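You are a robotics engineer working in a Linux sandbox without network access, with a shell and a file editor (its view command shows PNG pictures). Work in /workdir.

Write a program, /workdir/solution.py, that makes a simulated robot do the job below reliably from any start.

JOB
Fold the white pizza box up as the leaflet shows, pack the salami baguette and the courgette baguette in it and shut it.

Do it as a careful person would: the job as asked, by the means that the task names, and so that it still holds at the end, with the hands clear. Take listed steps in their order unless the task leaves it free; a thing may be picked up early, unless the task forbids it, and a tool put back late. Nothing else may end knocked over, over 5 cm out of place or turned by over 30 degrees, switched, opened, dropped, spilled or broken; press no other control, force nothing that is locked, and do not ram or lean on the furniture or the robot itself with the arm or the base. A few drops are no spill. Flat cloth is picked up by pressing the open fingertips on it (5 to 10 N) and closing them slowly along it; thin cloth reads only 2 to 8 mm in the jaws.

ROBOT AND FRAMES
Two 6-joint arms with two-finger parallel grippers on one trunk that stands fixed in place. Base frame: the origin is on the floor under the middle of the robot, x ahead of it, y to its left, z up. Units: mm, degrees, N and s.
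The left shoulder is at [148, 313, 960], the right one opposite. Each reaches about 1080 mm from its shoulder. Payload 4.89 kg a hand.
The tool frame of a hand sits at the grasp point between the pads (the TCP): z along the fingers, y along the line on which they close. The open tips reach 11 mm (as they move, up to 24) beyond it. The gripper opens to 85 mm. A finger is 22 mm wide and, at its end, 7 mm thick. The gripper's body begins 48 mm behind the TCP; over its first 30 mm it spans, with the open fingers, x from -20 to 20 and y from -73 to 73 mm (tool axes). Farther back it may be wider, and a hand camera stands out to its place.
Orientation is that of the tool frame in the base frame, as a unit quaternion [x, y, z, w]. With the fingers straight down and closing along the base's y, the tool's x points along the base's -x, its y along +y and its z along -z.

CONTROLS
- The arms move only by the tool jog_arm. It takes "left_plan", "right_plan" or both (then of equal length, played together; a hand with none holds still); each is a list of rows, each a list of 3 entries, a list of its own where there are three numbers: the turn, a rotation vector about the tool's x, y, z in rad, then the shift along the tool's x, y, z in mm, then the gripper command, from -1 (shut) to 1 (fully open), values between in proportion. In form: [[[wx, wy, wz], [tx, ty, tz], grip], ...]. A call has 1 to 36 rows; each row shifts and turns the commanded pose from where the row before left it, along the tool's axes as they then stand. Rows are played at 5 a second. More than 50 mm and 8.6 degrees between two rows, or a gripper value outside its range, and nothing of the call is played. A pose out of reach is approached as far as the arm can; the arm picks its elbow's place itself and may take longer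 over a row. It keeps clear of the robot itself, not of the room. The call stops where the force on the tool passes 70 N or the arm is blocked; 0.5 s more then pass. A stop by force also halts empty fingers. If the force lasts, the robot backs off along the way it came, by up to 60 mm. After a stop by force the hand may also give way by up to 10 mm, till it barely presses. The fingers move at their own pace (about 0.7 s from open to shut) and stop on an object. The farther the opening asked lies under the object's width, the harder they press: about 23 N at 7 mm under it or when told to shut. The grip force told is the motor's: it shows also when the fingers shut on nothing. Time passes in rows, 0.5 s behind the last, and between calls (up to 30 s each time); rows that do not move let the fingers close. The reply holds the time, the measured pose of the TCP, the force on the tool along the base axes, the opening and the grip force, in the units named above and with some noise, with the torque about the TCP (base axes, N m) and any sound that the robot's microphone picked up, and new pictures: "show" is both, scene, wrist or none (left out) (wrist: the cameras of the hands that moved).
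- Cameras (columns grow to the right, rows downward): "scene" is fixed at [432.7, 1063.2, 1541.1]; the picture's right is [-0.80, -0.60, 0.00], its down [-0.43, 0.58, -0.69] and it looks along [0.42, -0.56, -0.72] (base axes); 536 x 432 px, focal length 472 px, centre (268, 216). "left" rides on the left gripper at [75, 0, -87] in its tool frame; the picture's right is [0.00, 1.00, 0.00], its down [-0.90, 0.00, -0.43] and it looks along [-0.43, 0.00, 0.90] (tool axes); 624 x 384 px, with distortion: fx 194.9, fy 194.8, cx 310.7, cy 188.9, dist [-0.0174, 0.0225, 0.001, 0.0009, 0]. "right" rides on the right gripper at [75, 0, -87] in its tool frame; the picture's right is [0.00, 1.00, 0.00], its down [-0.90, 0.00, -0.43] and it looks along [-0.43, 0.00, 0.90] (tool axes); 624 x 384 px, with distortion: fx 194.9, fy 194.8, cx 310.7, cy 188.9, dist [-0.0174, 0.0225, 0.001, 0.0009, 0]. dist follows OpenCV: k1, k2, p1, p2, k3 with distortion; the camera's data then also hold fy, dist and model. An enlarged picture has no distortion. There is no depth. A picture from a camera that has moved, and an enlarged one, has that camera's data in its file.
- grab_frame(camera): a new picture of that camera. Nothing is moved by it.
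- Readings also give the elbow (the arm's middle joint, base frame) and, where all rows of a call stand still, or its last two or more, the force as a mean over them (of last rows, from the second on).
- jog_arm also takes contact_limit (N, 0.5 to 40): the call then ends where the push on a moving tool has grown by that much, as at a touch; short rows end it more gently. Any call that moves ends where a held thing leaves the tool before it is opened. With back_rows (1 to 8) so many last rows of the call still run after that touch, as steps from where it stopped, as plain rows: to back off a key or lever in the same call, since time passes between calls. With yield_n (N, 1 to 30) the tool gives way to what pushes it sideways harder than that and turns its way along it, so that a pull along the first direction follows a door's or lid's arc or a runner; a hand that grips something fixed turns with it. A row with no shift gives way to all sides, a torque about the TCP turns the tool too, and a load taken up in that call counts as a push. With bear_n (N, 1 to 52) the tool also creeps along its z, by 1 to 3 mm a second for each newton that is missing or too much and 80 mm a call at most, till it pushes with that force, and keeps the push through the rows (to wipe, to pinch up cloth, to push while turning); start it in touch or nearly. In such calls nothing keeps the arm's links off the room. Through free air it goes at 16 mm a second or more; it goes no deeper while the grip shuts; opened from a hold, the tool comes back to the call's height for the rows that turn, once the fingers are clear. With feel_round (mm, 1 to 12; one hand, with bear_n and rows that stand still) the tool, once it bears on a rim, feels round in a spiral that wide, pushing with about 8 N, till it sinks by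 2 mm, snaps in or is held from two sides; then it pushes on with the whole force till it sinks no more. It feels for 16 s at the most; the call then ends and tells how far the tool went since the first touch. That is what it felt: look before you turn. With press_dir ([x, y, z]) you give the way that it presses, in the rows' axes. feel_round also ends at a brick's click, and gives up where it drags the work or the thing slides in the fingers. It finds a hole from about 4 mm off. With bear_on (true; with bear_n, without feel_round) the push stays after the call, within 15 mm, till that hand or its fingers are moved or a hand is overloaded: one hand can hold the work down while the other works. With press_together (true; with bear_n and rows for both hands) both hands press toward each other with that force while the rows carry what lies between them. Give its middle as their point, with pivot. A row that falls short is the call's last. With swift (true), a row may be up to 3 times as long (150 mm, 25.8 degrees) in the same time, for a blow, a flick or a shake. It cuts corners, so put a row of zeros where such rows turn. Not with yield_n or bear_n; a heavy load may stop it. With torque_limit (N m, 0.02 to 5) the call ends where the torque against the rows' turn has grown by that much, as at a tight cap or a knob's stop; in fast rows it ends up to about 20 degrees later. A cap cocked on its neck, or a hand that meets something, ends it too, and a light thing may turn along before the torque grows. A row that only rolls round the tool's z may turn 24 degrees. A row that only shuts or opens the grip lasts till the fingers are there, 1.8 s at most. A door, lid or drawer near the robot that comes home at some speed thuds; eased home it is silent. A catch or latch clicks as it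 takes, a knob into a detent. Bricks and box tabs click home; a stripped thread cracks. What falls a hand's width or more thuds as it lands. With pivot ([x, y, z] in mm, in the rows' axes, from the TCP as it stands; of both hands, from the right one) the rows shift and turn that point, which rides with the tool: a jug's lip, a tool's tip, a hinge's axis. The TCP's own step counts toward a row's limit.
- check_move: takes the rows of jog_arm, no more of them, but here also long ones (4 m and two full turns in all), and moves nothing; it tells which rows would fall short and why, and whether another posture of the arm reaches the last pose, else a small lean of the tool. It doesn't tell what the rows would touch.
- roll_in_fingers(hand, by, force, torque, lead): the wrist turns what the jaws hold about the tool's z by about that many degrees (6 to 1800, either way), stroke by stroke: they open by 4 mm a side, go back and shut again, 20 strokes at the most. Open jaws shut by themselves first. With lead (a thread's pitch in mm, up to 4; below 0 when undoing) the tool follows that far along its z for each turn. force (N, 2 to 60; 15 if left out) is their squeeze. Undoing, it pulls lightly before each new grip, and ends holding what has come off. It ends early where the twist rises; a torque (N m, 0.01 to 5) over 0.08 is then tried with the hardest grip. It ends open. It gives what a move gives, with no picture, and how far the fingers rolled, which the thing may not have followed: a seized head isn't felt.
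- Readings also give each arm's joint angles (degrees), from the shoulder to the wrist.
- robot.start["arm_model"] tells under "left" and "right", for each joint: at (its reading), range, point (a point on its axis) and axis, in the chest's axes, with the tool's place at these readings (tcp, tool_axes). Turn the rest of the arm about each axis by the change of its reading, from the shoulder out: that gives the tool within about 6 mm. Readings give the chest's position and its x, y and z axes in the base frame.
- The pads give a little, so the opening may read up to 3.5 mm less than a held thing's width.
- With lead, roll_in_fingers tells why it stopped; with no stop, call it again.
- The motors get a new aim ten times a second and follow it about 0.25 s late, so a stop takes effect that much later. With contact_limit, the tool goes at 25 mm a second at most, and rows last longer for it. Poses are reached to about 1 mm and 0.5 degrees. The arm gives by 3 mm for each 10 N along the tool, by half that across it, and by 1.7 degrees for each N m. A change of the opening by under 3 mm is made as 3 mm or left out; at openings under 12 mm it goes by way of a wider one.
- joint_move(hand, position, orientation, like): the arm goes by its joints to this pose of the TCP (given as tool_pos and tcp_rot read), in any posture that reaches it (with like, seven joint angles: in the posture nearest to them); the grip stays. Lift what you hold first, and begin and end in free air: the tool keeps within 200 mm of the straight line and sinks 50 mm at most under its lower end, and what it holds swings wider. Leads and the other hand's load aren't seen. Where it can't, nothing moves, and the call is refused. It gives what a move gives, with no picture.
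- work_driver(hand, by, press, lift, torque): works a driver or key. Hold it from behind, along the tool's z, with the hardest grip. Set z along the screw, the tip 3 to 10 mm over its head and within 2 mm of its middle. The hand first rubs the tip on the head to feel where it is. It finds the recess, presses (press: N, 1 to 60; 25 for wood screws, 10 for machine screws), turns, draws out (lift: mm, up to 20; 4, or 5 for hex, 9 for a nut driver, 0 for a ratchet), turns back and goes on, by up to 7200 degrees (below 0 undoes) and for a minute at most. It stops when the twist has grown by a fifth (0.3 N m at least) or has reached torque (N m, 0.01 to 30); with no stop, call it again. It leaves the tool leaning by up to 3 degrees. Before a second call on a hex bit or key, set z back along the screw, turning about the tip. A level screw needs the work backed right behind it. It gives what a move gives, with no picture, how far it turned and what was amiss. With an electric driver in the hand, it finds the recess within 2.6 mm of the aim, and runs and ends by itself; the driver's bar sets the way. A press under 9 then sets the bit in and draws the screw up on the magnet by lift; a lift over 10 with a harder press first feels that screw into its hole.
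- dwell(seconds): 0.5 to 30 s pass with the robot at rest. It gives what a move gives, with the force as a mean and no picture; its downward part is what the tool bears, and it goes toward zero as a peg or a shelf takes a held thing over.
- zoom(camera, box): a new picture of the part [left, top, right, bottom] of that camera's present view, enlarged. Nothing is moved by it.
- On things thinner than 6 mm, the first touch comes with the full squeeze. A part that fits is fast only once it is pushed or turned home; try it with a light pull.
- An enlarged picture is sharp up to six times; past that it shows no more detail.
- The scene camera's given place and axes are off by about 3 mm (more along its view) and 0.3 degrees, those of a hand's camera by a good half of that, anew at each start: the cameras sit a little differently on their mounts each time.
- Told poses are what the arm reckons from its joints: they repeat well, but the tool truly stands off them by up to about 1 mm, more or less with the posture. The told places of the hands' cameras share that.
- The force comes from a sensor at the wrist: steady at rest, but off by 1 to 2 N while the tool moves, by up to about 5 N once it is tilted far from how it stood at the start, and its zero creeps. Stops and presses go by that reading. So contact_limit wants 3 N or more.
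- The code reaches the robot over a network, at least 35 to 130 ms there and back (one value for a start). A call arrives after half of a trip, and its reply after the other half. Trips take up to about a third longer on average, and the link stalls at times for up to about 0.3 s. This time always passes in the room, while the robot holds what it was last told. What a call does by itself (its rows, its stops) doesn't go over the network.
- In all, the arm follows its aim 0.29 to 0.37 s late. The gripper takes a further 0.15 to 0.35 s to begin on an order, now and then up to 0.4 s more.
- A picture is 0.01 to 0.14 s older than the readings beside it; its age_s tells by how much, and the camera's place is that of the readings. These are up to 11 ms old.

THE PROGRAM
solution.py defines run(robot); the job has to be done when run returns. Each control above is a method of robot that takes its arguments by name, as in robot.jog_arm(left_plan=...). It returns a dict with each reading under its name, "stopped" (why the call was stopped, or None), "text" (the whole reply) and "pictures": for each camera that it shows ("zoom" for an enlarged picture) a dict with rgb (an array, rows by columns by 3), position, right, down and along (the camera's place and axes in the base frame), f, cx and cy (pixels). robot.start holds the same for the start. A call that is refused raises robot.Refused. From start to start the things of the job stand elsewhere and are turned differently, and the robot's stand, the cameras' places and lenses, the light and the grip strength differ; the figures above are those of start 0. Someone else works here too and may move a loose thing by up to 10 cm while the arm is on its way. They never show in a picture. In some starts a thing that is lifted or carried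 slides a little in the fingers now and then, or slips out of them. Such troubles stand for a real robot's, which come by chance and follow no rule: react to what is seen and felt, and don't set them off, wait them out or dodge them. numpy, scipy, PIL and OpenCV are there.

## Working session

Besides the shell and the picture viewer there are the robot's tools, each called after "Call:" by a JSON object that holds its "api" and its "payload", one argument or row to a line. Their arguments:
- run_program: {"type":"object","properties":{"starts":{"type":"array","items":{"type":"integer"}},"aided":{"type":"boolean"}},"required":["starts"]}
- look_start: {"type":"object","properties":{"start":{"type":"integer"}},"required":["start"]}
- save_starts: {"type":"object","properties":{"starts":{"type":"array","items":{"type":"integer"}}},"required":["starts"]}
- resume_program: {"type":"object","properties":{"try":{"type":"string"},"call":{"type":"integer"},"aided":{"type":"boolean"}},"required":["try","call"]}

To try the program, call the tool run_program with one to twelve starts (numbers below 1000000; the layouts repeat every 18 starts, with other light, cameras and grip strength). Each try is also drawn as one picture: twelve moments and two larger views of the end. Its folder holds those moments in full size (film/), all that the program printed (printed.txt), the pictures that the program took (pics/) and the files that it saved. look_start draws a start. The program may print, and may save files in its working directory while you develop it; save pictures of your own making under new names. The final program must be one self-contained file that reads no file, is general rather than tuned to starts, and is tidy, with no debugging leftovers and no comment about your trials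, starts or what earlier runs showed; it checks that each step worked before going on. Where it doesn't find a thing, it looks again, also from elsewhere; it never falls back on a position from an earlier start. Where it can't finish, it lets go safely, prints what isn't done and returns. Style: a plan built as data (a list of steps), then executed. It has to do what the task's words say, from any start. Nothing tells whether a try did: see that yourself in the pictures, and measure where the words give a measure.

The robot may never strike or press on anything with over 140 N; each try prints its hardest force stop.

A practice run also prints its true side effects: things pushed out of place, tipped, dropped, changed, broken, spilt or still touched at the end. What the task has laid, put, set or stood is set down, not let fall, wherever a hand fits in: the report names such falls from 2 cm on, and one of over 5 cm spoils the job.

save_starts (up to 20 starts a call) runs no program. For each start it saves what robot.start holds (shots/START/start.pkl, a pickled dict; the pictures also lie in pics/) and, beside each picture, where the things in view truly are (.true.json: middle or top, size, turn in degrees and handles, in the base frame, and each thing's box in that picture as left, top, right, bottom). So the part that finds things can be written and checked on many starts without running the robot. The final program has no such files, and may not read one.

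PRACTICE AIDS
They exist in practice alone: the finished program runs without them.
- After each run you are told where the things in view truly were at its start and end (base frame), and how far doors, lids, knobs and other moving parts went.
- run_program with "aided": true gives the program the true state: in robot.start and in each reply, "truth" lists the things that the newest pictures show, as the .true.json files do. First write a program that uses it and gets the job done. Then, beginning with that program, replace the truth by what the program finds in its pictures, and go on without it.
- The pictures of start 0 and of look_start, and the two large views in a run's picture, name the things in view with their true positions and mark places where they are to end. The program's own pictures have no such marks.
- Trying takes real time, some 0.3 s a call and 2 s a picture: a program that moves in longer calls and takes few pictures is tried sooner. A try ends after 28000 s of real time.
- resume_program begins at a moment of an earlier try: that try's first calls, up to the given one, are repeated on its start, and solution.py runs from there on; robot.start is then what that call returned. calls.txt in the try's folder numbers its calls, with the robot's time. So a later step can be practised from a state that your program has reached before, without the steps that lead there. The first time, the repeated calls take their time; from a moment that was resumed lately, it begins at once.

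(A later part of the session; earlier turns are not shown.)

```bash
mkdir -p /workdir/src; cd /workdir/src; cat > a_geo.py <<'E'
"""Fold the pizza box as its leaflet shows, pack both baguettes and shut it.

Card springs back, so every fold is bent past its angle until it rests where it is wanted. The left hand
folds and looks, the right hand holds. PLAN at the end lists the steps, each with the test that it must pass.
Units are mm, degrees, N and s; a pose is a 4 x 4 matrix in the base frame.
"""
from collections import namedtuple

import cv2
import numpy as np
from scipy import ndimage, optimize
from scipy.spatial.transform import Rotation


class Trouble(Exception):
    """A step did not go as planned."""


# ---------------------------------------------------------------- poses

X, Y, Z = np.eye(3)
DOWN = np.diag([-1.0, 1.0, -1.0])


def sind(a):
    return np.sin(np.radians(a))


def cosd(a):
    return np.cos(np.radians(a))


def wrap(a, period=360):
    return (a + period / 2) % period - period / 2


def rot(axis, angle):
    return cv2.Rodrigues(np.asarray(axis, float) * np.radians(angle))[0]


def pose(R=np.eye(3), p=(0, 0, 0)):
    M = np.eye(4)
    M[:3, :3], M[:3, 3] = R, p
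    return M


def apply(M, points):
    return np.asarray(points, float) @ M[:3, :3].T + M[:3, 3]


def about(point, axis, angle):
    R = rot(axis, angle)
    return pose(R, point - R @ point)


def placed(R, point, tool_point):
    """The pose with orientation R that puts a point of the tool at a point in space."""
    return pose(R, np.asarray(point, float) - R @ tool_point)


def axes(y, z):
    return np.stack([np.cross(y, z), y, z], 1)


def raised(M, height):
    return pose(p=(0, 0, height)) @ M


def backed(M, distance):
    return M @ pose(p=(0, 0, -distance))


def ramp(keys, counts):
    """Even steps from key to key, without the first key."""
    return [k for a, b, n in zip(keys, keys[1:], counts) for k in np.linspace(a, b, n + 1)[1:]]


def tip(width):
    """How far the fingertips stand beyond the TCP at this opening."""
    return np.sqrt(57.5 ** 2 - (width / 2 - 5.6) ** 2) - 33.0


# ---------------------------------------------------------------- the box

CARD = 3.0
SET = 0.6  # the share of a long-held bend that a crease keeps
WALL_TOP = 50.5

# Flat coordinates: origin under the middle of the floor, y toward the lid, x away from the robot.
# Each panel has its parent, a point of its crease, the way it extends from there, its length and its cut edges.
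Panel = namedtuple("Panel", "parent hinge out length cuts")


def mirrored(*lines):
    return list(lines) + [[(-x, y) for x, y in reversed(line)] for line in lines]


def side_panels(name, s):
    def cut(*line):
        return [[(s * x, y) for x, y in line[::s]]]
    return {
        name: Panel("floor", (91.5 * s, 0), (s, 0), 48.3, cut((139.8, -93), (139.8, 95))),
        name + " front ear": Panel(name, (116 * s, -93.2), (0, -1), 60.6, cut(
            (94.2, -96), (94.2, -153.8), (127.8, -153.8), (137.8, -133.8), (137.8, -96))),
        name + " back ear": Panel(name, (116 * s, 93.2), (0, 1), 57.0, cut(
            (137.8, 97), (137.8, 130.2), (127.8, 150.2), (94.2, 150.2), (94.2, 97))),
        name + " wing": Panel("lid", (87.6 * s, 260), (s, 0), 39.0, cut(
            (87.6, 152.4), (97.4, 155.8), (105.4, 161.8), (112.2, 168.6), (119.4, 180.6), (126.6, 196),
            (126.6, 308), (87.6, 324))),
    }


PANELS = {
    "floor": Panel(None, (0, 0), (0, 1), 0, mirrored([(69, -87.8), (32, -87.8)], [(32, -92.6), (69, -92.6)])),
    "front": Panel("floor", (0, -96.5), (0, -1), 47.8, mirrored([(93, -144.3), (93, -100)])),
    "top": Panel("front", (0, -144.3), (0, -1), 6.7, []),
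    "inner": Panel("top", (0, -151), (0, -1), 47.2, [[(-32, -198.2), (32, -198.2)]] + mirrored(
        [(35, -201), (67, -201)], [(70, -198.2), (86.5, -198.2), (89, -151)])),
    "back": Panel("floor", (0, 96.5), (0, 1), 48.5, mirrored([(92, 98), (92, 145)])),
    "lid": Panel("back", (0, 145), (0, 1), 183.0, []),
    "flap": Panel("lid", (0, 328), (0, 1), 42.0, [[(82, 331), (70, 370), (-70, 370), (-82, 331)]]),
    **side_panels("near", -1),
    **side_panels("far", 1),
}
HINGES = [name for name in PANELS if name != "floor"]


class Box:
    """Where the box lies, and the angle of each crease."""

    def __init__(self, x, y, yaw, z, angles=None):
        self.x, self.y, self.yaw, self.z = x, y, yaw, z
        self.angles = dict.fromkeys(HINGES, 0.0) if angles is None else angles
        self.base = pose(rot(Z, yaw), (x, y, z))

    def __getitem__(self, name):
        return self.angles[name]

    @property
    def place(self):
        return np.array([self.x, self.y, self.yaw])

    def at(self, place):
        return Box(*place, self.z, self.angles)

    def bent(self, **angles):
        return Box(self.x, self.y, self.yaw, self.z, {**self.angles, **angles})

    def frame(self, name):
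        """From a panel's flat coordinates to the base frame."""
        panel = PANELS[name]
        if panel.parent is None:
            return self.base
        axis = np.array([panel.out[1], -panel.out[0], 0.0])
        return self.frame(panel.parent) @ about(np.array([*panel.hinge, CARD / 2]), axis, self[name])

    def crease(self, name, along=0.0):
        panel = PANELS[name]
        out = np.array([*panel.out, 0.0])
        across = np.cross(Z, out)
        local = pose(np.stack([out, across, Z], 1), np.array([*panel.hinge, 0]) + along * across)
        return Crease(self.frame(panel.parent) @ local, panel.length, out[1] - out[0])


class Crease(namedtuple("Crease", "frame length hand")):
    """Poses of the left tool at a crease. Its frame has x along the unbent panel and z off the inner face."""

    def moved(self, M):
        return self._replace(frame=M @ self.frame)

    @staticmethod
    def point(angle, radius, face=0):
        """A point of the panel: face is 1 on the inside, -1 on the outside and 0 in the middle of the card."""
        lift = face * CARD / 2
        return np.array([radius * cosd(angle) - lift * sind(angle), 0,
                         CARD / 2 + radius * sind(angle) + lift * cosd(angle)])

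    def jaws(self, slope, width, point, finger=0, swing=0):
        """Jaws across the crease, the fingers at a slope as a panel would be. The inner fingertip (finger -1),
        the outer one (1) or their middle (0) is at point; swing leans the tool along the crease."""
        R = axes(self.hand * np.array([sind(slope), 0, -cosd(slope)]), -np.array([cosd(slope), 0, sind(slope)]))
        return self.frame @ placed(R @ rot(Y, swing), point, [0, self.hand * finger * width / 2, tip(width)])

    def pinch(self, angle, radius, swing=0):
        """Holding the panel by its faces, with the fingertips at a radius from the crease."""
        return self.jaws(angle, CARD, self.point(angle, radius), swing=swing)

E
cat > b_hand.py <<'E'

# ---------------------------------------------------------------- the hands

SHUT = 0.0
STILL = (None, None)


class Hand:
    """One arm. It keeps the pose last commanded, since the robot takes its moves as steps from there."""

    def __init__(self, robot, side):
        self.robot, self.side = robot, side
        self.reply = robot.start
        if side + "_tool_pos" not in self.reply:
            self.wait(0.5)
        self.aim = self.home = self.pose
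        self.opening = self.width
        self.sounds = ""

    @property
    def pose(self):
        turn = Rotation.from_quat(self.reply[self.side + "_tcp_rot"])
        return pose(turn.as_matrix(), self.reply[self.side + "_tool_pos"])

    @property
    def width(self):
        return self.reply[self.side + "_grip_width"]

    @property
    def squeeze(self):
        return self.reply[self.side + "_gripper_force"]

    def wait(self, seconds):
        """Rest, and return the mean force on the tool."""
        self.reply = self.robot.dwell(seconds=seconds)
        return np.array(self.reply[self.side + "_mean force"])

    def sample(self, way, turn):
        """Cut waypoints (pose, opening[, mm a row]) into rows; None keeps the pose or the opening."""
        rows, last, last_width = [], self.aim, self.opening
        for goal, width, *pace in way:
            goal = last if goal is None else goal
            width = last_width if width is None else width
            spin = Rotation.from_matrix(last[:3, :3].T @ goal[:3, :3]).as_rotvec()
            shift = goal[:3, 3] - last[:3, 3]
            need = max(np.linalg.norm(shift) / (pace[0] if pace else 40), np.degrees(np.linalg.norm(spin)) / turn)
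            for u in np.linspace(0, 1, max(1, int(np.ceil(need - 1e-6))) + 1)[1:]:
                rows.append((pose(last[:3, :3] @ cv2.Rodrigues(u * spin)[0], last[:3, 3] + u * shift),
                             last_width + u * (width - last_width)))
            last, last_width = goal, width
        return rows

    def plan(self, rows):
        steps = [np.linalg.inv(a) @ b for a, (b, _) in zip([self.aim] + [r[0] for r in rows], rows)]
        return [[Rotation.from_matrix(D[:3, :3]).as_rotvec().tolist(), D[:3, 3].tolist(),
                 float(np.clip(width / 42.5 - 1, -1, 1))] for D, (_, width) in zip(steps, rows)]

    def move(self, way, turn=7.5, touch=None, give=15):
        """Follow the waypoints. With touch (N), stop at a push that strong and return True.
        The tool may end short by give, else the move has failed."""
        rows = self.sample(way, turn)
        options = {} if touch is None else {"contact_limit": touch}
        for _ in range(len(rows) + 12):
            part, rows = rows[:36], rows[36:]
            self.reply = self.robot.jog_arm(**{self.side + "_plan": self.plan(part)}, **options)
            self.sounds += str(self.reply.get("heard", ""))
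            stop = self.reply["stopped"]
            self.aim, self.opening = part[-1]
            if stop:
                done = int(stop.split("row ")[1].split()[0].strip(":,;")) if "row " in stop else len(part)
                self.aim, self.opening = self.pose, part[min(done, len(part)) - 1][1]
                if "held thing" in stop:
                    rows = part[min(done, len(part)) - 1:] + rows
                elif touch is not None and "blocked" not in stop:
                    return True
                else:
                    raise Trouble(f"the {self.side} hand was {stop}")
            elif np.linalg.norm(self.pose[:3, 3] - self.aim[:3, 3]) > give:
                self.aim = self.pose
                raise Trouble(f"the {self.side} hand fell short of its goal")
            if not rows:
                return False
        raise Trouble(f"the {self.side} hand keeps being stopped")

    def travel(self, *goals, width=None):
        """Go through free air, leaning and turning separately so that the wrist never winds up, and take the
        pose that was reached as the start of the next move."""
        way, last = [], self.aim
        for goal in goals:
            a, b = self.split(last), self.split(goal)
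            count = int(max(np.linalg.norm((b - a)[:3]) / 40, np.linalg.norm((b - a)[3:]) / 7.5)) + 1
            way += [(self.join(k), width) for k in ramp([a, b], [count])]
            last = goal
        self.move(way + [STILL], turn=8.5)
        self.aim = self.pose

    @staticmethod
    def split(M):
        """A pose as position, lean from the vertical and turn about it."""
        axis = np.cross(-Z, M[:3, 2])
        lean = axis / max(np.linalg.norm(axis), 1e-9) * np.degrees(np.arccos(np.clip(-M[2, 2], -1, 1)))
        spin = rot(lean, -1) @ M[:3, :3] @ DOWN.T
        return np.array([*M[:3, 3], *lean[:2], np.degrees(np.arctan2(spin[1, 0], spin[0, 0]))])

    @staticmethod
    def join(k):
        return pose(rot([k[3], k[4], 0], 1) @ rot(Z, k[5]) @ DOWN, k[:3])

    def grip(self, width):
        """Set the opening and wait until the fingers have stopped."""
        self.opening = width
        self.move([STILL] * 4)
        self.settle()

    def settle(self):
        for _ in range(4):
            before = self.width
            self.wait(0.5)
            if abs(self.width - before) < 0.4:
                return

    def expect(self, low, high, what):
        if not low <= self.width <= high:
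            raise Trouble(f"the {self.side} hand holds no {what}: the fingers stand at {self.width:.1f} mm")

    def let_go(self, width, back=60):
        self.grip(width)
        self.move([(backed(self.aim, back), None, 15)])

E
python3 - <<'E'
import numpy as np
for w in (0,3,50,85): print(np.sqrt(57.5**2-(w/2-5.6)**2)-33, 11+np.sqrt(57.5**2-(37-(85.2-w)/2)**2)-44.0)
E
grep -h -m1 "held thing" /workdir/runs/0[0-3]*/calls.txt /workdir/runs/0[0-3]*/printed.txt | sort -u | awk '{ if (length($0)>100) print }' | head -3; grep -h "NOTE" /workdir/runs/*/printed.txt | sort -u | cut -c1-250 | head
```

```text
24.22665462876543 24.22665462876543
24.353639814749336 24.35363981474933
21.12845831907648 21.128458319076486
11.098072520236073 11.098072520236073
STOPPED stopped in row 3 (left hand): the held thing left the tool; the commanded pose is now the measured one
STOPPED stopped in row 8 (left hand): the held thing left the tool; the commanded pose is now the measured one
NOTE heard click, click
NOTE left hand out of reach, approached as far as the arm can row 4 (row 4: joint 3 at its end (1 is at the shoulder); short by 35.0 mm and 1.0 degrees)
```

```bash
cd /workdir && ls && ls src dev && cat src/a_geo.py
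```

```text
dev
pics
runs
shots
solution.py
src
start0
dev:
e1.py
e10.py
e11.py
e12.py
e13.py
e14.py
e15.py
e16.py
e17.py
e18.py
e19.py
e2.py
e20.py
e21.py
e22.py
e23.py
e24.py
e25.py
e26.py
e27.py
e28.py
e29.py
e3.py
e4.py
e5.py
e6.py
e7.py
e8.py
e9.py
gshow.py
kin.py
lib0.py
maps.py
ops.py
rect.py

src:
a_geo.py
b_hand.py
"""Fold the pizza box as its leaflet shows, pack both baguettes and shut it.

Card springs back, so every fold is bent past its angle until it rests where it is wanted. The left hand
folds and looks, the right hand holds. PLAN at the end lists the steps, each with the test that it must pass.
Units are mm, degrees, N and s; a pose is a 4 x 4 matrix in the base frame.
"""
from collections import namedtuple

import cv2
import numpy as np
from scipy import ndimage, optimize
from scipy.spatial.transform import Rotation


class Trouble(Exception):
    """A step did not go as planned."""


# ---------------------------------------------------------------- poses

X, Y, Z = np.eye(3)
DOWN = np.diag([-1.0, 1.0, -1.0])


def sind(a):
    return np.sin(np.radians(a))


def cosd(a):
    return np.cos(np.radians(a))


def wrap(a, period=360):
    return (a + period / 2) % period - period / 2


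def rot(axis, angle):
    return cv2.Rodrigues(np.asarray(axis, float) * np.radians(angle))[0]


def pose(R=np.eye(3), p=(0, 0, 0)):
    M = np.eye(4)
    M[:3, :3], M[:3, 3] = R, p
    return M


def apply(M, points):
    return np.asarray(points, float) @ M[:3, :3].T + M[:3, 3]


def about(point, axis, angle):
    R = rot(axis, angle)
    return pose(R, point - R @ point)


def placed(R, point, tool_point):
    """The pose with orientation R that puts a point of the tool at a point in space."""
    return pose(R, np.asarray(point, float) - R @ tool_point)


def axes(y, z):
    return np.stack([np.cross(y, z), y, z], 1)


def raised(M, height):
    return pose(p=(0, 0, height)) @ M


def backed(M, distance):
    return M @ pose(p=(0, 0, -distance))


def ramp(keys, counts):
    """Even steps from key to key, without the first key."""
    return [k for a, b, n in zip(keys, keys[1:], counts) for k in np.linspace(a, b, n + 1)[1:]]


def tip(width):
    """How far the fingertips stand beyond the TCP at this opening."""
    return np.sqrt(57.5 ** 2 - (width / 2 - 5.6) ** 2) - 33.0


# ---------------------------------------------------------------- the box

CARD = 3.0
SET = 0.6  # the share of a long-held bend that a crease keeps
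WALL_TOP = 50.5

# Flat coordinates: origin under the middle of the floor, y toward the lid, x away from the robot.
# Each panel has its parent, a point of its crease, the way it extends from there, its length and its cut edges.
Panel = namedtuple("Panel", "parent hinge out length cuts")


def mirrored(*lines):
    return list(lines) + [[(-x, y) for x, y in reversed(line)] for line in lines]


def side_panels(name, s):
    def cut(*line):
        return [[(s * x, y) for x, y in line[::s]]]
    return {
        name: Panel("floor", (91.5 * s, 0), (s, 0), 48.3, cut((139.8, -93), (139.8, 95))),
        name + " front ear": Panel(name, (116 * s, -93.2), (0, -1), 60.6, cut(
            (94.2, -96), (94.2, -153.8), (127.8, -153.8), (137.8, -133.8), (137.8, -96))),
        name + " back ear": Panel(name, (116 * s, 93.2), (0, 1), 57.0, cut(
            (137.8, 97), (137.8, 130.2), (127.8, 150.2), (94.2, 150.2), (94.2, 97))),
        name + " wing": Panel("lid", (87.6 * s, 260), (s, 0), 39.0, cut(
            (87.6, 152.4), (97.4, 155.8), (105.4, 161.8), (112.2, 168.6), (119.4, 180.6), (126.6, 196),
            (126.6, 308), (87.6, 324))),
    }


PANELS = {
    "floor": Panel(None, (0, 0), (0, 1), 0, mirrored([(69, -87.8), (32, -87.8)], [(32, -92.6), (69, -92.6)])),
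    "front": Panel("floor", (0, -96.5), (0, -1), 47.8, mirrored([(93, -144.3), (93, -100)])),
    "top": Panel("front", (0, -144.3), (0, -1), 6.7, []),
    "inner": Panel("top", (0, -151), (0, -1), 47.2, [[(-32, -198.2), (32, -198.2)]] + mirrored(
        [(35, -201), (67, -201)], [(70, -198.2), (86.5, -198.2), (89, -151)])),
    "back": Panel("floor", (0, 96.5), (0, 1), 48.5, mirrored([(92, 98), (92, 145)])),
    "lid": Panel("back", (0, 145), (0, 1), 183.0, []),
    "flap": Panel("lid", (0, 328), (0, 1), 42.0, [[(82, 331), (70, 370), (-70, 370), (-82, 331)]]),
    **side_panels("near", -1),
    **side_panels("far", 1),
}
HINGES = [name for name in PANELS if name != "floor"]


class Box:
    """Where the box lies, and the angle of each crease."""

    def __init__(self, x, y, yaw, z, angles=None):
        self.x, self.y, self.yaw, self.z = x, y, yaw, z
        self.angles = dict.fromkeys(HINGES, 0.0) if angles is None else angles
        self.base = pose(rot(Z, yaw), (x, y, z))

    def __getitem__(self, name):
        return self.angles[name]

    @property
    def place(self):
        return np.array([self.x, self.y, self.yaw])

    def at(self, place):
        return Box(*place, self.z, self.angles)

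    def bent(self, **angles):
        return Box(self.x, self.y, self.yaw, self.z, {**self.angles, **angles})

    def frame(self, name):
        """From a panel's flat coordinates to the base frame."""
        panel = PANELS[name]
        if panel.parent is None:
            return self.base
        axis = np.array([panel.out[1], -panel.out[0], 0.0])
        return self.frame(panel.parent) @ about(np.array([*panel.hinge, CARD / 2]), axis, self[name])

    def crease(self, name, along=0.0):
        panel = PANELS[name]
        out = np.array([*panel.out, 0.0])
        across = np.cross(Z, out)
        local = pose(np.stack([out, across, Z], 1), np.array([*panel.hinge, 0]) + along * across)
        return Crease(self.frame(panel.parent) @ local, panel.length, out[1] - out[0])


class Crease(namedtuple("Crease", "frame length hand")):
    """Poses of the left tool at a crease. Its frame has x along the unbent panel and z off the inner face."""

    def moved(self, M):
        return self._replace(frame=M @ self.frame)

    @staticmethod
    def point(angle, radius, face=0):
        """A point of the panel: face is 1 on the inside, -1 on the outside and 0 in the middle of the card."""
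        lift = face * CARD / 2
        return np.array([radius * cosd(angle) - lift * sind(angle), 0,
                         CARD / 2 + radius * sind(angle) + lift * cosd(angle)])

    def jaws(self, slope, width, point, finger=0, swing=0):
        """Jaws across the crease, the fingers at a slope as a panel would be. The inner fingertip (finger -1),
        the outer one (1) or their middle (0) is at point; swing leans the tool along the crease."""
        R = axes(self.hand * np.array([sind(slope), 0, -cosd(slope)]), -np.array([cosd(slope), 0, sind(slope)]))
        return self.frame @ placed(R @ rot(Y, swing), point, [0, self.hand * finger * width / 2, tip(width)])

    def pinch(self, angle, radius, swing=0):
        """Holding the panel by its faces, with the fingertips at a radius from the crease."""
        return self.jaws(angle, CARD, self.point(angle, radius), swing=swing)
```

```bash
cd /workdir && cat src/b_hand.py
```

```text
# ---------------------------------------------------------------- the hands

SHUT = 0.0
STILL = (None, None)


class Hand:
    """One arm. It keeps the pose last commanded, since the robot takes its moves as steps from there."""

    def __init__(self, robot, side):
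        self.robot, self.side = robot, side
        self.reply = robot.start
        if side + "_tool_pos" not in self.reply:
            self.wait(0.5)
        self.aim = self.home = self.pose
        self.opening = self.width
        self.sounds = ""

    @property
    def pose(self):
        turn = Rotation.from_quat(self.reply[self.side + "_tcp_rot"])
        return pose(turn.as_matrix(), self.reply[self.side + "_tool_pos"])

    @property
    def width(self):
        return self.reply[self.side + "_grip_width"]

    @property
    def squeeze(self):
        return self.reply[self.side + "_gripper_force"]

    def wait(self, seconds):
        """Rest, and return the mean force on the tool."""
        self.reply = self.robot.dwell(seconds=seconds)
        return np.array(self.reply[self.side + "_mean force"])

    def sample(self, way, turn):
        """Cut waypoints (pose, opening[, mm a row]) into rows; None keeps the pose or the opening."""
        rows, last, last_width = [], self.aim, self.opening
        for goal, width, *pace in way:
            goal = last if goal is None else goal
            width = last_width if width is None else width
            spin = Rotation.from_matrix(last[:3, :3].T @ goal[:3, :3]).as_rotvec()
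            shift = goal[:3, 3] - last[:3, 3]
            need = max(np.linalg.norm(shift) / (pace[0] if pace else 40), np.degrees(np.linalg.norm(spin)) / turn)
            for u in np.linspace(0, 1, max(1, int(np.ceil(need - 1e-6))) + 1)[1:]:
                rows.append((pose(last[:3, :3] @ cv2.Rodrigues(u * spin)[0], last[:3, 3] + u * shift),
                             last_width + u * (width - last_width)))
            last, last_width = goal, width
        return rows

    def plan(self, rows):
        steps = [np.linalg.inv(a) @ b for a, (b, _) in zip([self.aim] + [r[0] for r in rows], rows)]
        return [[Rotation.from_matrix(D[:3, :3]).as_rotvec().tolist(), D[:3, 3].tolist(),
                 float(np.clip(width / 42.5 - 1, -1, 1))] for D, (_, width) in zip(steps, rows)]

    def move(self, way, turn=7.5, touch=None, give=15):
        """Follow the waypoints. With touch (N), stop at a push that strong and return True.
        The tool may end short by give, else the move has failed."""
        rows = self.sample(way, turn)
        options = {} if touch is None else {"contact_limit": touch}
        for _ in range(len(rows) + 12):
            part, rows = rows[:36], rows[36:]
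            self.reply = self.robot.jog_arm(**{self.side + "_plan": self.plan(part)}, **options)
            self.sounds += str(self.reply.get("heard", ""))
            stop = self.reply["stopped"]
            self.aim, self.opening = part[-1]
            if stop:
                done = int(stop.split("row ")[1].split()[0].strip(":,;")) if "row " in stop else len(part)
                self.aim, self.opening = self.pose, part[min(done, len(part)) - 1][1]
                if "held thing" in stop:
                    rows = part[min(done, len(part)) - 1:] + rows
                elif touch is not None and "blocked" not in stop:
                    return True
                else:
                    raise Trouble(f"the {self.side} hand was {stop}")
            elif np.linalg.norm(self.pose[:3, 3] - self.aim[:3, 3]) > give:
                self.aim = self.pose
                raise Trouble(f"the {self.side} hand fell short of its goal")
            if not rows:
                return False
        raise Trouble(f"the {self.side} hand keeps being stopped")

    def travel(self, *goals, width=None):
        """Go through free air, leaning and turning separately so that the wrist never winds up, and take the
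        pose that was reached as the start of the next move."""
        way, last = [], self.aim
        for goal in goals:
            a, b = self.split(last), self.split(goal)
            count = int(max(np.linalg.norm((b - a)[:3]) / 40, np.linalg.norm((b - a)[3:]) / 7.5)) + 1
            way += [(self.join(k), width) for k in ramp([a, b], [count])]
            last = goal
        self.move(way + [STILL], turn=8.5)
        self.aim = self.pose

    @staticmethod
    def split(M):
        """A pose as position, lean from the vertical and turn about it."""
        axis = np.cross(-Z, M[:3, 2])
        lean = axis / max(np.linalg.norm(axis), 1e-9) * np.degrees(np.arccos(np.clip(-M[2, 2], -1, 1)))
        spin = rot(lean, -1) @ M[:3, :3] @ DOWN.T
        return np.array([*M[:3, 3], *lean[:2], np.degrees(np.arctan2(spin[1, 0], spin[0, 0]))])

    @staticmethod
    def join(k):
        return pose(rot([k[3], k[4], 0], 1) @ rot(Z, k[5]) @ DOWN, k[:3])

    def grip(self, width):
        """Set the opening and wait until the fingers have stopped."""
        self.opening = width
        self.move([STILL] * 4)
        self.settle()

    def settle(self):
        for _ in range(4):
            before = self.width
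            self.wait(0.5)
            if abs(self.width - before) < 0.4:
                return

    def expect(self, low, high, what):
        if not low <= self.width <= high:
            raise Trouble(f"the {self.side} hand holds no {what}: the fingers stand at {self.width:.1f} mm")

    def let_go(self, width, back=60):
        self.grip(width)
        self.move([(backed(self.aim, back), None, 15)])
```

```bash
cd /workdir && cat dev/lib0.py
```

```text
import numpy as np, json, pickle, time
from PIL import Image
from scipy.spatial.transform import Rotation as Rot

def rot(axis,deg):
    a=np.asarray(axis,float); return Rot.from_rotvec(a/np.linalg.norm(a)*np.radians(deg)).as_matrix()
X,Y,Z=np.eye(3)
DOWN=np.diag([-1.,1,-1])
def T(R=np.eye(3),p=(0,0,0)):
    M=np.eye(4); M[:3,:3]=R; M[:3,3]=p; return M
class Bot:
    def __init__(s,robot):
        s.r=robot; s.last=dict(robot.start); s.truth={}; s.note(robot.start)
        if 'left_tool_pos' not in s.last: s.note(robot.dwell(seconds=.5))
        s.grip={h:s.last[h+'_grip_width'] for h in('left','right')}
        s.cmd={h:s.pose(h) for h in('left','right')}
    def note(s,r):
        if 'left_tool_pos' in r or 'right_tool_pos' in r: s.last={**s.last,**r}
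        for t in r.get('truth',[]) or []: s.truth[t['name'].replace('white pizza box ','')]=t
        return r
    def pose(s,h='left'):
        return T(Rot.from_quat(s.last[h+'_tcp_rot']).as_matrix(),s.last[h+'_tool_pos'])
    def path(s,h,way,step,turn):
        cur=s.cmd[h]; g0=s.grip[h]; out=[]
        for w in way:
            M,g=w[:2]
            if M is None: M=cur
            if g is None: g=g0
            st=w[2] if len(w)>2 else step
            rv=Rot.from_matrix(cur[:3,:3].T@M[:3,:3]).as_rotvec(); d=M[:3,3]-cur[:3,3]
            n=max(1,int(np.ceil(max(np.linalg.norm(d)/st,np.degrees(np.linalg.norm(rv))/turn)-1e-6)))
            for i in range(1,n+1):
                out.append((T(cur[:3,:3]@Rot.from_rotvec(rv*i/n).as_matrix(),cur[:3,3]+d*i/n),g0+(g-g0)*i/n))
            cur=M; g0=g
        return out
    def rows(s,h,path):
        cur=s.cmd[h]; out=[]
        for M,g in path:
            D=np.linalg.inv(cur)@M; cur=M
            out.append([Rot.from_matrix(D[:3,:3]).as_rotvec().tolist(),D[:3,3].tolist(),float(np.clip(g/42.5-1,-1,1))])
        return out
    def go(s,way,h='left',step=40,turn=7.5,**kw):
        P=s.path(h,way,step,turn)
        while P:
            c,P=P[:36],P[36:]
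            r=s.note(s.r.jog_arm(**{h+'_plan':s.rows(h,c)},**kw))
            s.cmd[h],s.grip[h]=c[-1]
            if r['stopped'] or 'bear_n' in kw or 'yield_n' in kw: s.cmd[h]=s.pose(h)
            if r['stopped']:
                print('STOPPED',r['stopped'][:90])
                if 'held thing' in r['stopped']:
                    k=int(r['stopped'].split('row ')[1].split()[0]); P=c[k-1:]+P; continue
                break
            if np.linalg.norm(s.pose(h)[:3,3]-s.cmd[h][:3,3])>32: print("SHORT",s.err(h),s.last[h+"_joint angles"]); s.cmd[h]=s.pose(h); break
            for k in r:
                if 'sound' in k or 'reach' in k or 'heard' in k: print('NOTE',k,r[k])
        return r
    def err(s,h='left'):
        D=np.linalg.inv(s.cmd[h])@s.pose(h)
        return np.round(s.pose(h)[:3,3]-s.cmd[h][:3,3],1).tolist(),np.round(np.degrees(Rot.from_matrix(D[:3,:3]).as_rotvec()),1).tolist()
    def show(s,tag='',h='left'):
        L=s.last
        print(tag,'t=%.1f'%L['clock'],L[h+'_tool_pos'],'err',*s.err(h),'F',L[h+'_ft_force'],'w',L[h+'_grip_width'],L[h+'_gripper_force'])
    def force(s,h='left',t=1):
        return np.array(s.note(s.r.dwell(seconds=t))[h+'_mean force'])
def lean(az,tilt,roll=0):
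    """fingers point towards azimuth az, tilted from the vertical; roll 0: closing direction level, camera underneath"""
    return rot(Z,az)@rot(Y,-tilt)@DOWN@rot(Z,roll)
def at(R,p,off):
    return T(R,np.asarray(p,float)-R@np.asarray(off,float))
def up(M,d): return T(p=[0,0,d])@M
def tip(w):
    return 11+np.sqrt(57.5**2-(37-(85.2-w)/2)**2)-44.0
def boxframe(b):
    t=b.truth['white pizza box']
    c=np.array(t['centre'],float); c[2]=740
    ds=[]
    for n,sg in (('left side',(0,1)),('right side',(0,-1)),('front wall',(-1,0)),('back wall',(1,0))):
        if n in b.truth: 
            a=b.truth[n]['axis']; ds.append((np.degrees(np.arctan2(a[1],a[0])-np.arctan2(sg[1],sg[0]))-t['yaw']+180)%360-180)
    return T(rot(Z,t['yaw']+np.clip(np.mean(ds),-.5,.5)),c)
def about(p,axis,deg):
    R=rot(axis,deg); p=np.asarray(p,float)
    return T(R,p-R@p)
def state(b,tag=''):
    r=b.note(b.r.grab_frame(camera='scene'))
    bb=[t for t in r['truth'] if t['name']=='white pizza box']
    ab=lambda n:''.join(w[0] for w in n.replace('white pizza box ','').split()).upper()
    L=b.last
    print(tag,'t=%.1f'%L['clock'],'F',L['left_ft_force'],'w',L['left_grip_width'],[(t['centre'],t['yaw'],t['tilt']) for t in bb],' '.join('%s=%.0f'%(ab(t['name']),t['now']) for t in sorted(r['truth'],key=lambda t:t['name']) if 'now' in t and abs(t['now'])>.6))
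    return r
def flapframe(B,origin,out):
    out=np.asarray(out,float)
    return B@T(np.stack([out,np.cross(Z,out),Z],1),origin)
def scis(F,phi,w,u,z,v=0,sg=1,ref='K'):
    """ref point at (u,z): K outer edge of inner fingertip, I its inner edge, O inner edge of outer fingertip"""
    c,s=np.cos(np.radians(phi)),np.sin(np.radians(phi))
    eo=np.array([c,0,s]); ez=np.array([s,0,-c]); ey=sg*eo
    R=np.stack([np.cross(ey,ez),ey,ez],1)
    off={'K':-w/2-7,'I':-w/2,'O':w/2,'C':0,'P':w/2+7}[ref]
    return F@T(R,np.array([u,v,z])-off*eo-tip(w)*ez)
SHOTS=[]
def snap(b,h='left',box=(225,190,400,300),tag=''):
    import cv2
    im=b.note(b.r.zoom(camera=h,box=list(box)))['pictures']['zoom']['rgb']
    im=cv2.resize(im,(400,int(400*im.shape[0]/im.shape[1])),interpolation=cv2.INTER_AREA)
    im=np.ascontiguousarray(np.pad(im[:320],((0,max(0,320-len(im))),(0,0),(0,0))))
    cv2.putText(im,tag,(4,14),0,.5,(255,0,0),1)
    SHOTS.append(im)
    ims=SHOTS+[0*im]*(-len(SHOTS)%4)
    Image.fromarray(np.vstack([np.hstack(ims[i:i+4]) for i in range(0,len(ims),4)])).save('shots.png')
def snap_scene(b,P,r=150,tag=''):
    sc=b.r.start['pictures'].get('scene') if 'scene' in b.r.start.get('pictures',{}) else None
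    if sc is None:
        if not hasattr(b,'sc'): b.sc=b.r.grab_frame(camera='scene')['pictures']['scene']
        sc=b.sc
    c=np.asarray(P,float)[:3]-sc['position']; z=c@sc['along']
    u=sc['cx']+sc['f']*(c@sc['right'])/z; v=sc['cy']+sc['f']*(c@sc['down'])/z; k=sc['f']*r/z
    snap(b,'scene',[int(max(0,u-k)),int(max(0,v-.8*k)),int(min(536,u+k)),int(min(432,v+.8*k))],tag)
```

```bash
cd /workdir && wc dev/ops.py && grep -n "^def " dev/ops.py
```

```text
  420  1204 25065 dev/ops.py
1:def sind(a): return np.sin(np.radians(a))
2:def cosd(a): return np.cos(np.radians(a))
3:def hold(n): return [(None,None)]*n
4:def pt(M,p): return M[:3,:3]@np.asarray(p,float)+M[:3,3]
5:def yawof(M): return np.degrees(np.arctan2(M[1,0],M[0,0]))
6:def drag(b,d,at_=(0,0,3),w=60,press=6):
10:def panel(F,th,r,v=0,sg=1,w=3,rel=0):
13:def take(b,F,sg,v=0,L=48,ov=30,t=40,th0=0,h=0):
25:def bend(b,F,sg,t0,t1,r=18,v=0,log=0):
29:def letgo(b,w=30,back=60,h='left'):
31:def grab(b,F,sg,t,v=0,r=18,w=25):
34:def crease(b,F,sg,t0,t1,wait,v=0,r=18):
38:def planar(x,y,yaw): return T(rot(Z,yaw),[x,y,740])
39:def carry(b,B0,B1,lift=1):
44:def side(B,x): return flapframe(B,[91.5*x,0,0],X*x)
45:def vise(B,x=-20,y=-168,w=3):
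47:def earpose(B,x,y,side_deg,ang,s=36,r=24,w=3):
52:def ear(b,x,y,top=152,wait=10,a0=-13):
59:def chain(F,f,t1,t2,r=14,v=0,sg=-1,w=3,dz=0):
64:def front(B): return flapframe(B,[0,-96.5,0],-Y)
65:def joints(f,t1,t2,rho):
69:def thumb(F,f,t1,t2,dip,v,rho=32,gap=0):
77:def lerp(keys,n):
82:def flatten(b,F,sg,t0,t1,wait,v=0,r=37,w=60):
90:def roll_front(b,B):
108:def tuck(b,B,v=35):
120:def thumbF(F,f,dip,v,r=38,gap=0):
127:def precrease(b,B,top=135):
135:def roll2(b,B):
154:def tuck2(b,B,v=35):
166:def precrease2(b,B,top=92):
174:def roll3(b,B):
191:def roll4(b,B,rho=22):
208:def tuck3(b,B,v=35):
226:def lidframe(B,a,l=0): return B@about([0,96.5,1.5],X,a)@about([0,145,1.5],X,l)
227:def wing(Lf,x,y=250): return flapframe(Lf,[87.6*x,y,0],X*x)
228:def flap(Lf): return flapframe(Lf,[0,328,0],Y)
229:def seat(b):
236:def clamp(B,dip=45):
239:def press_flat(b,F,sg,t0,t1,r,wait,v=0,w=40,give=3):
247:def tilted(M,g,w=3):
249:def raise_lid(b,B,g=25,top=88):
257:def fold(b,Ff,sg,L,r,top,wait,t=45,a0=55,a1=15,a2=22):
266:def slide(b,B,d):
268:def shift(b,B0,B1,h='right'):
272:def catch(b,Ff,sg,L,r,t=45,a0=35,a1=15):
279:def overbend(b,Ff,sg,r,t,top,wait,a1,a2):
282:def catch(b,Ff,sg,L,r,t=45,a0=35,a1=15,g=0):
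289:def raise_lid(b,B,g=25,top=88):
295:def press_over(b,Ff,L,th0,top,wait,az,a0=30):
301:def pusher(B,a,l,w=50,depth=12,dz=0):
308:def shut(b,w=50,a0=8,amax=88):
320:def pack(b):
332:def backstop(B,gap=1,dip=35,w=60):
335:def shut(b,w=50,a0=8,amax=88):
351:def pusher2(B,a,l,s,tau,w=50):
355:def fork(B,a,l,f,s=25,r=22,sg=1,v=0,gap=0):
360:def rearstop(B,y,z=40,tau=45,w=50):
362:def hook(B,a,l,w=60,s=14,v=0,tau=None):
369:def shut2(b,a0=8,v=15,s=16):
393:def shut3(b,a0=8,v=20,s=58):
```

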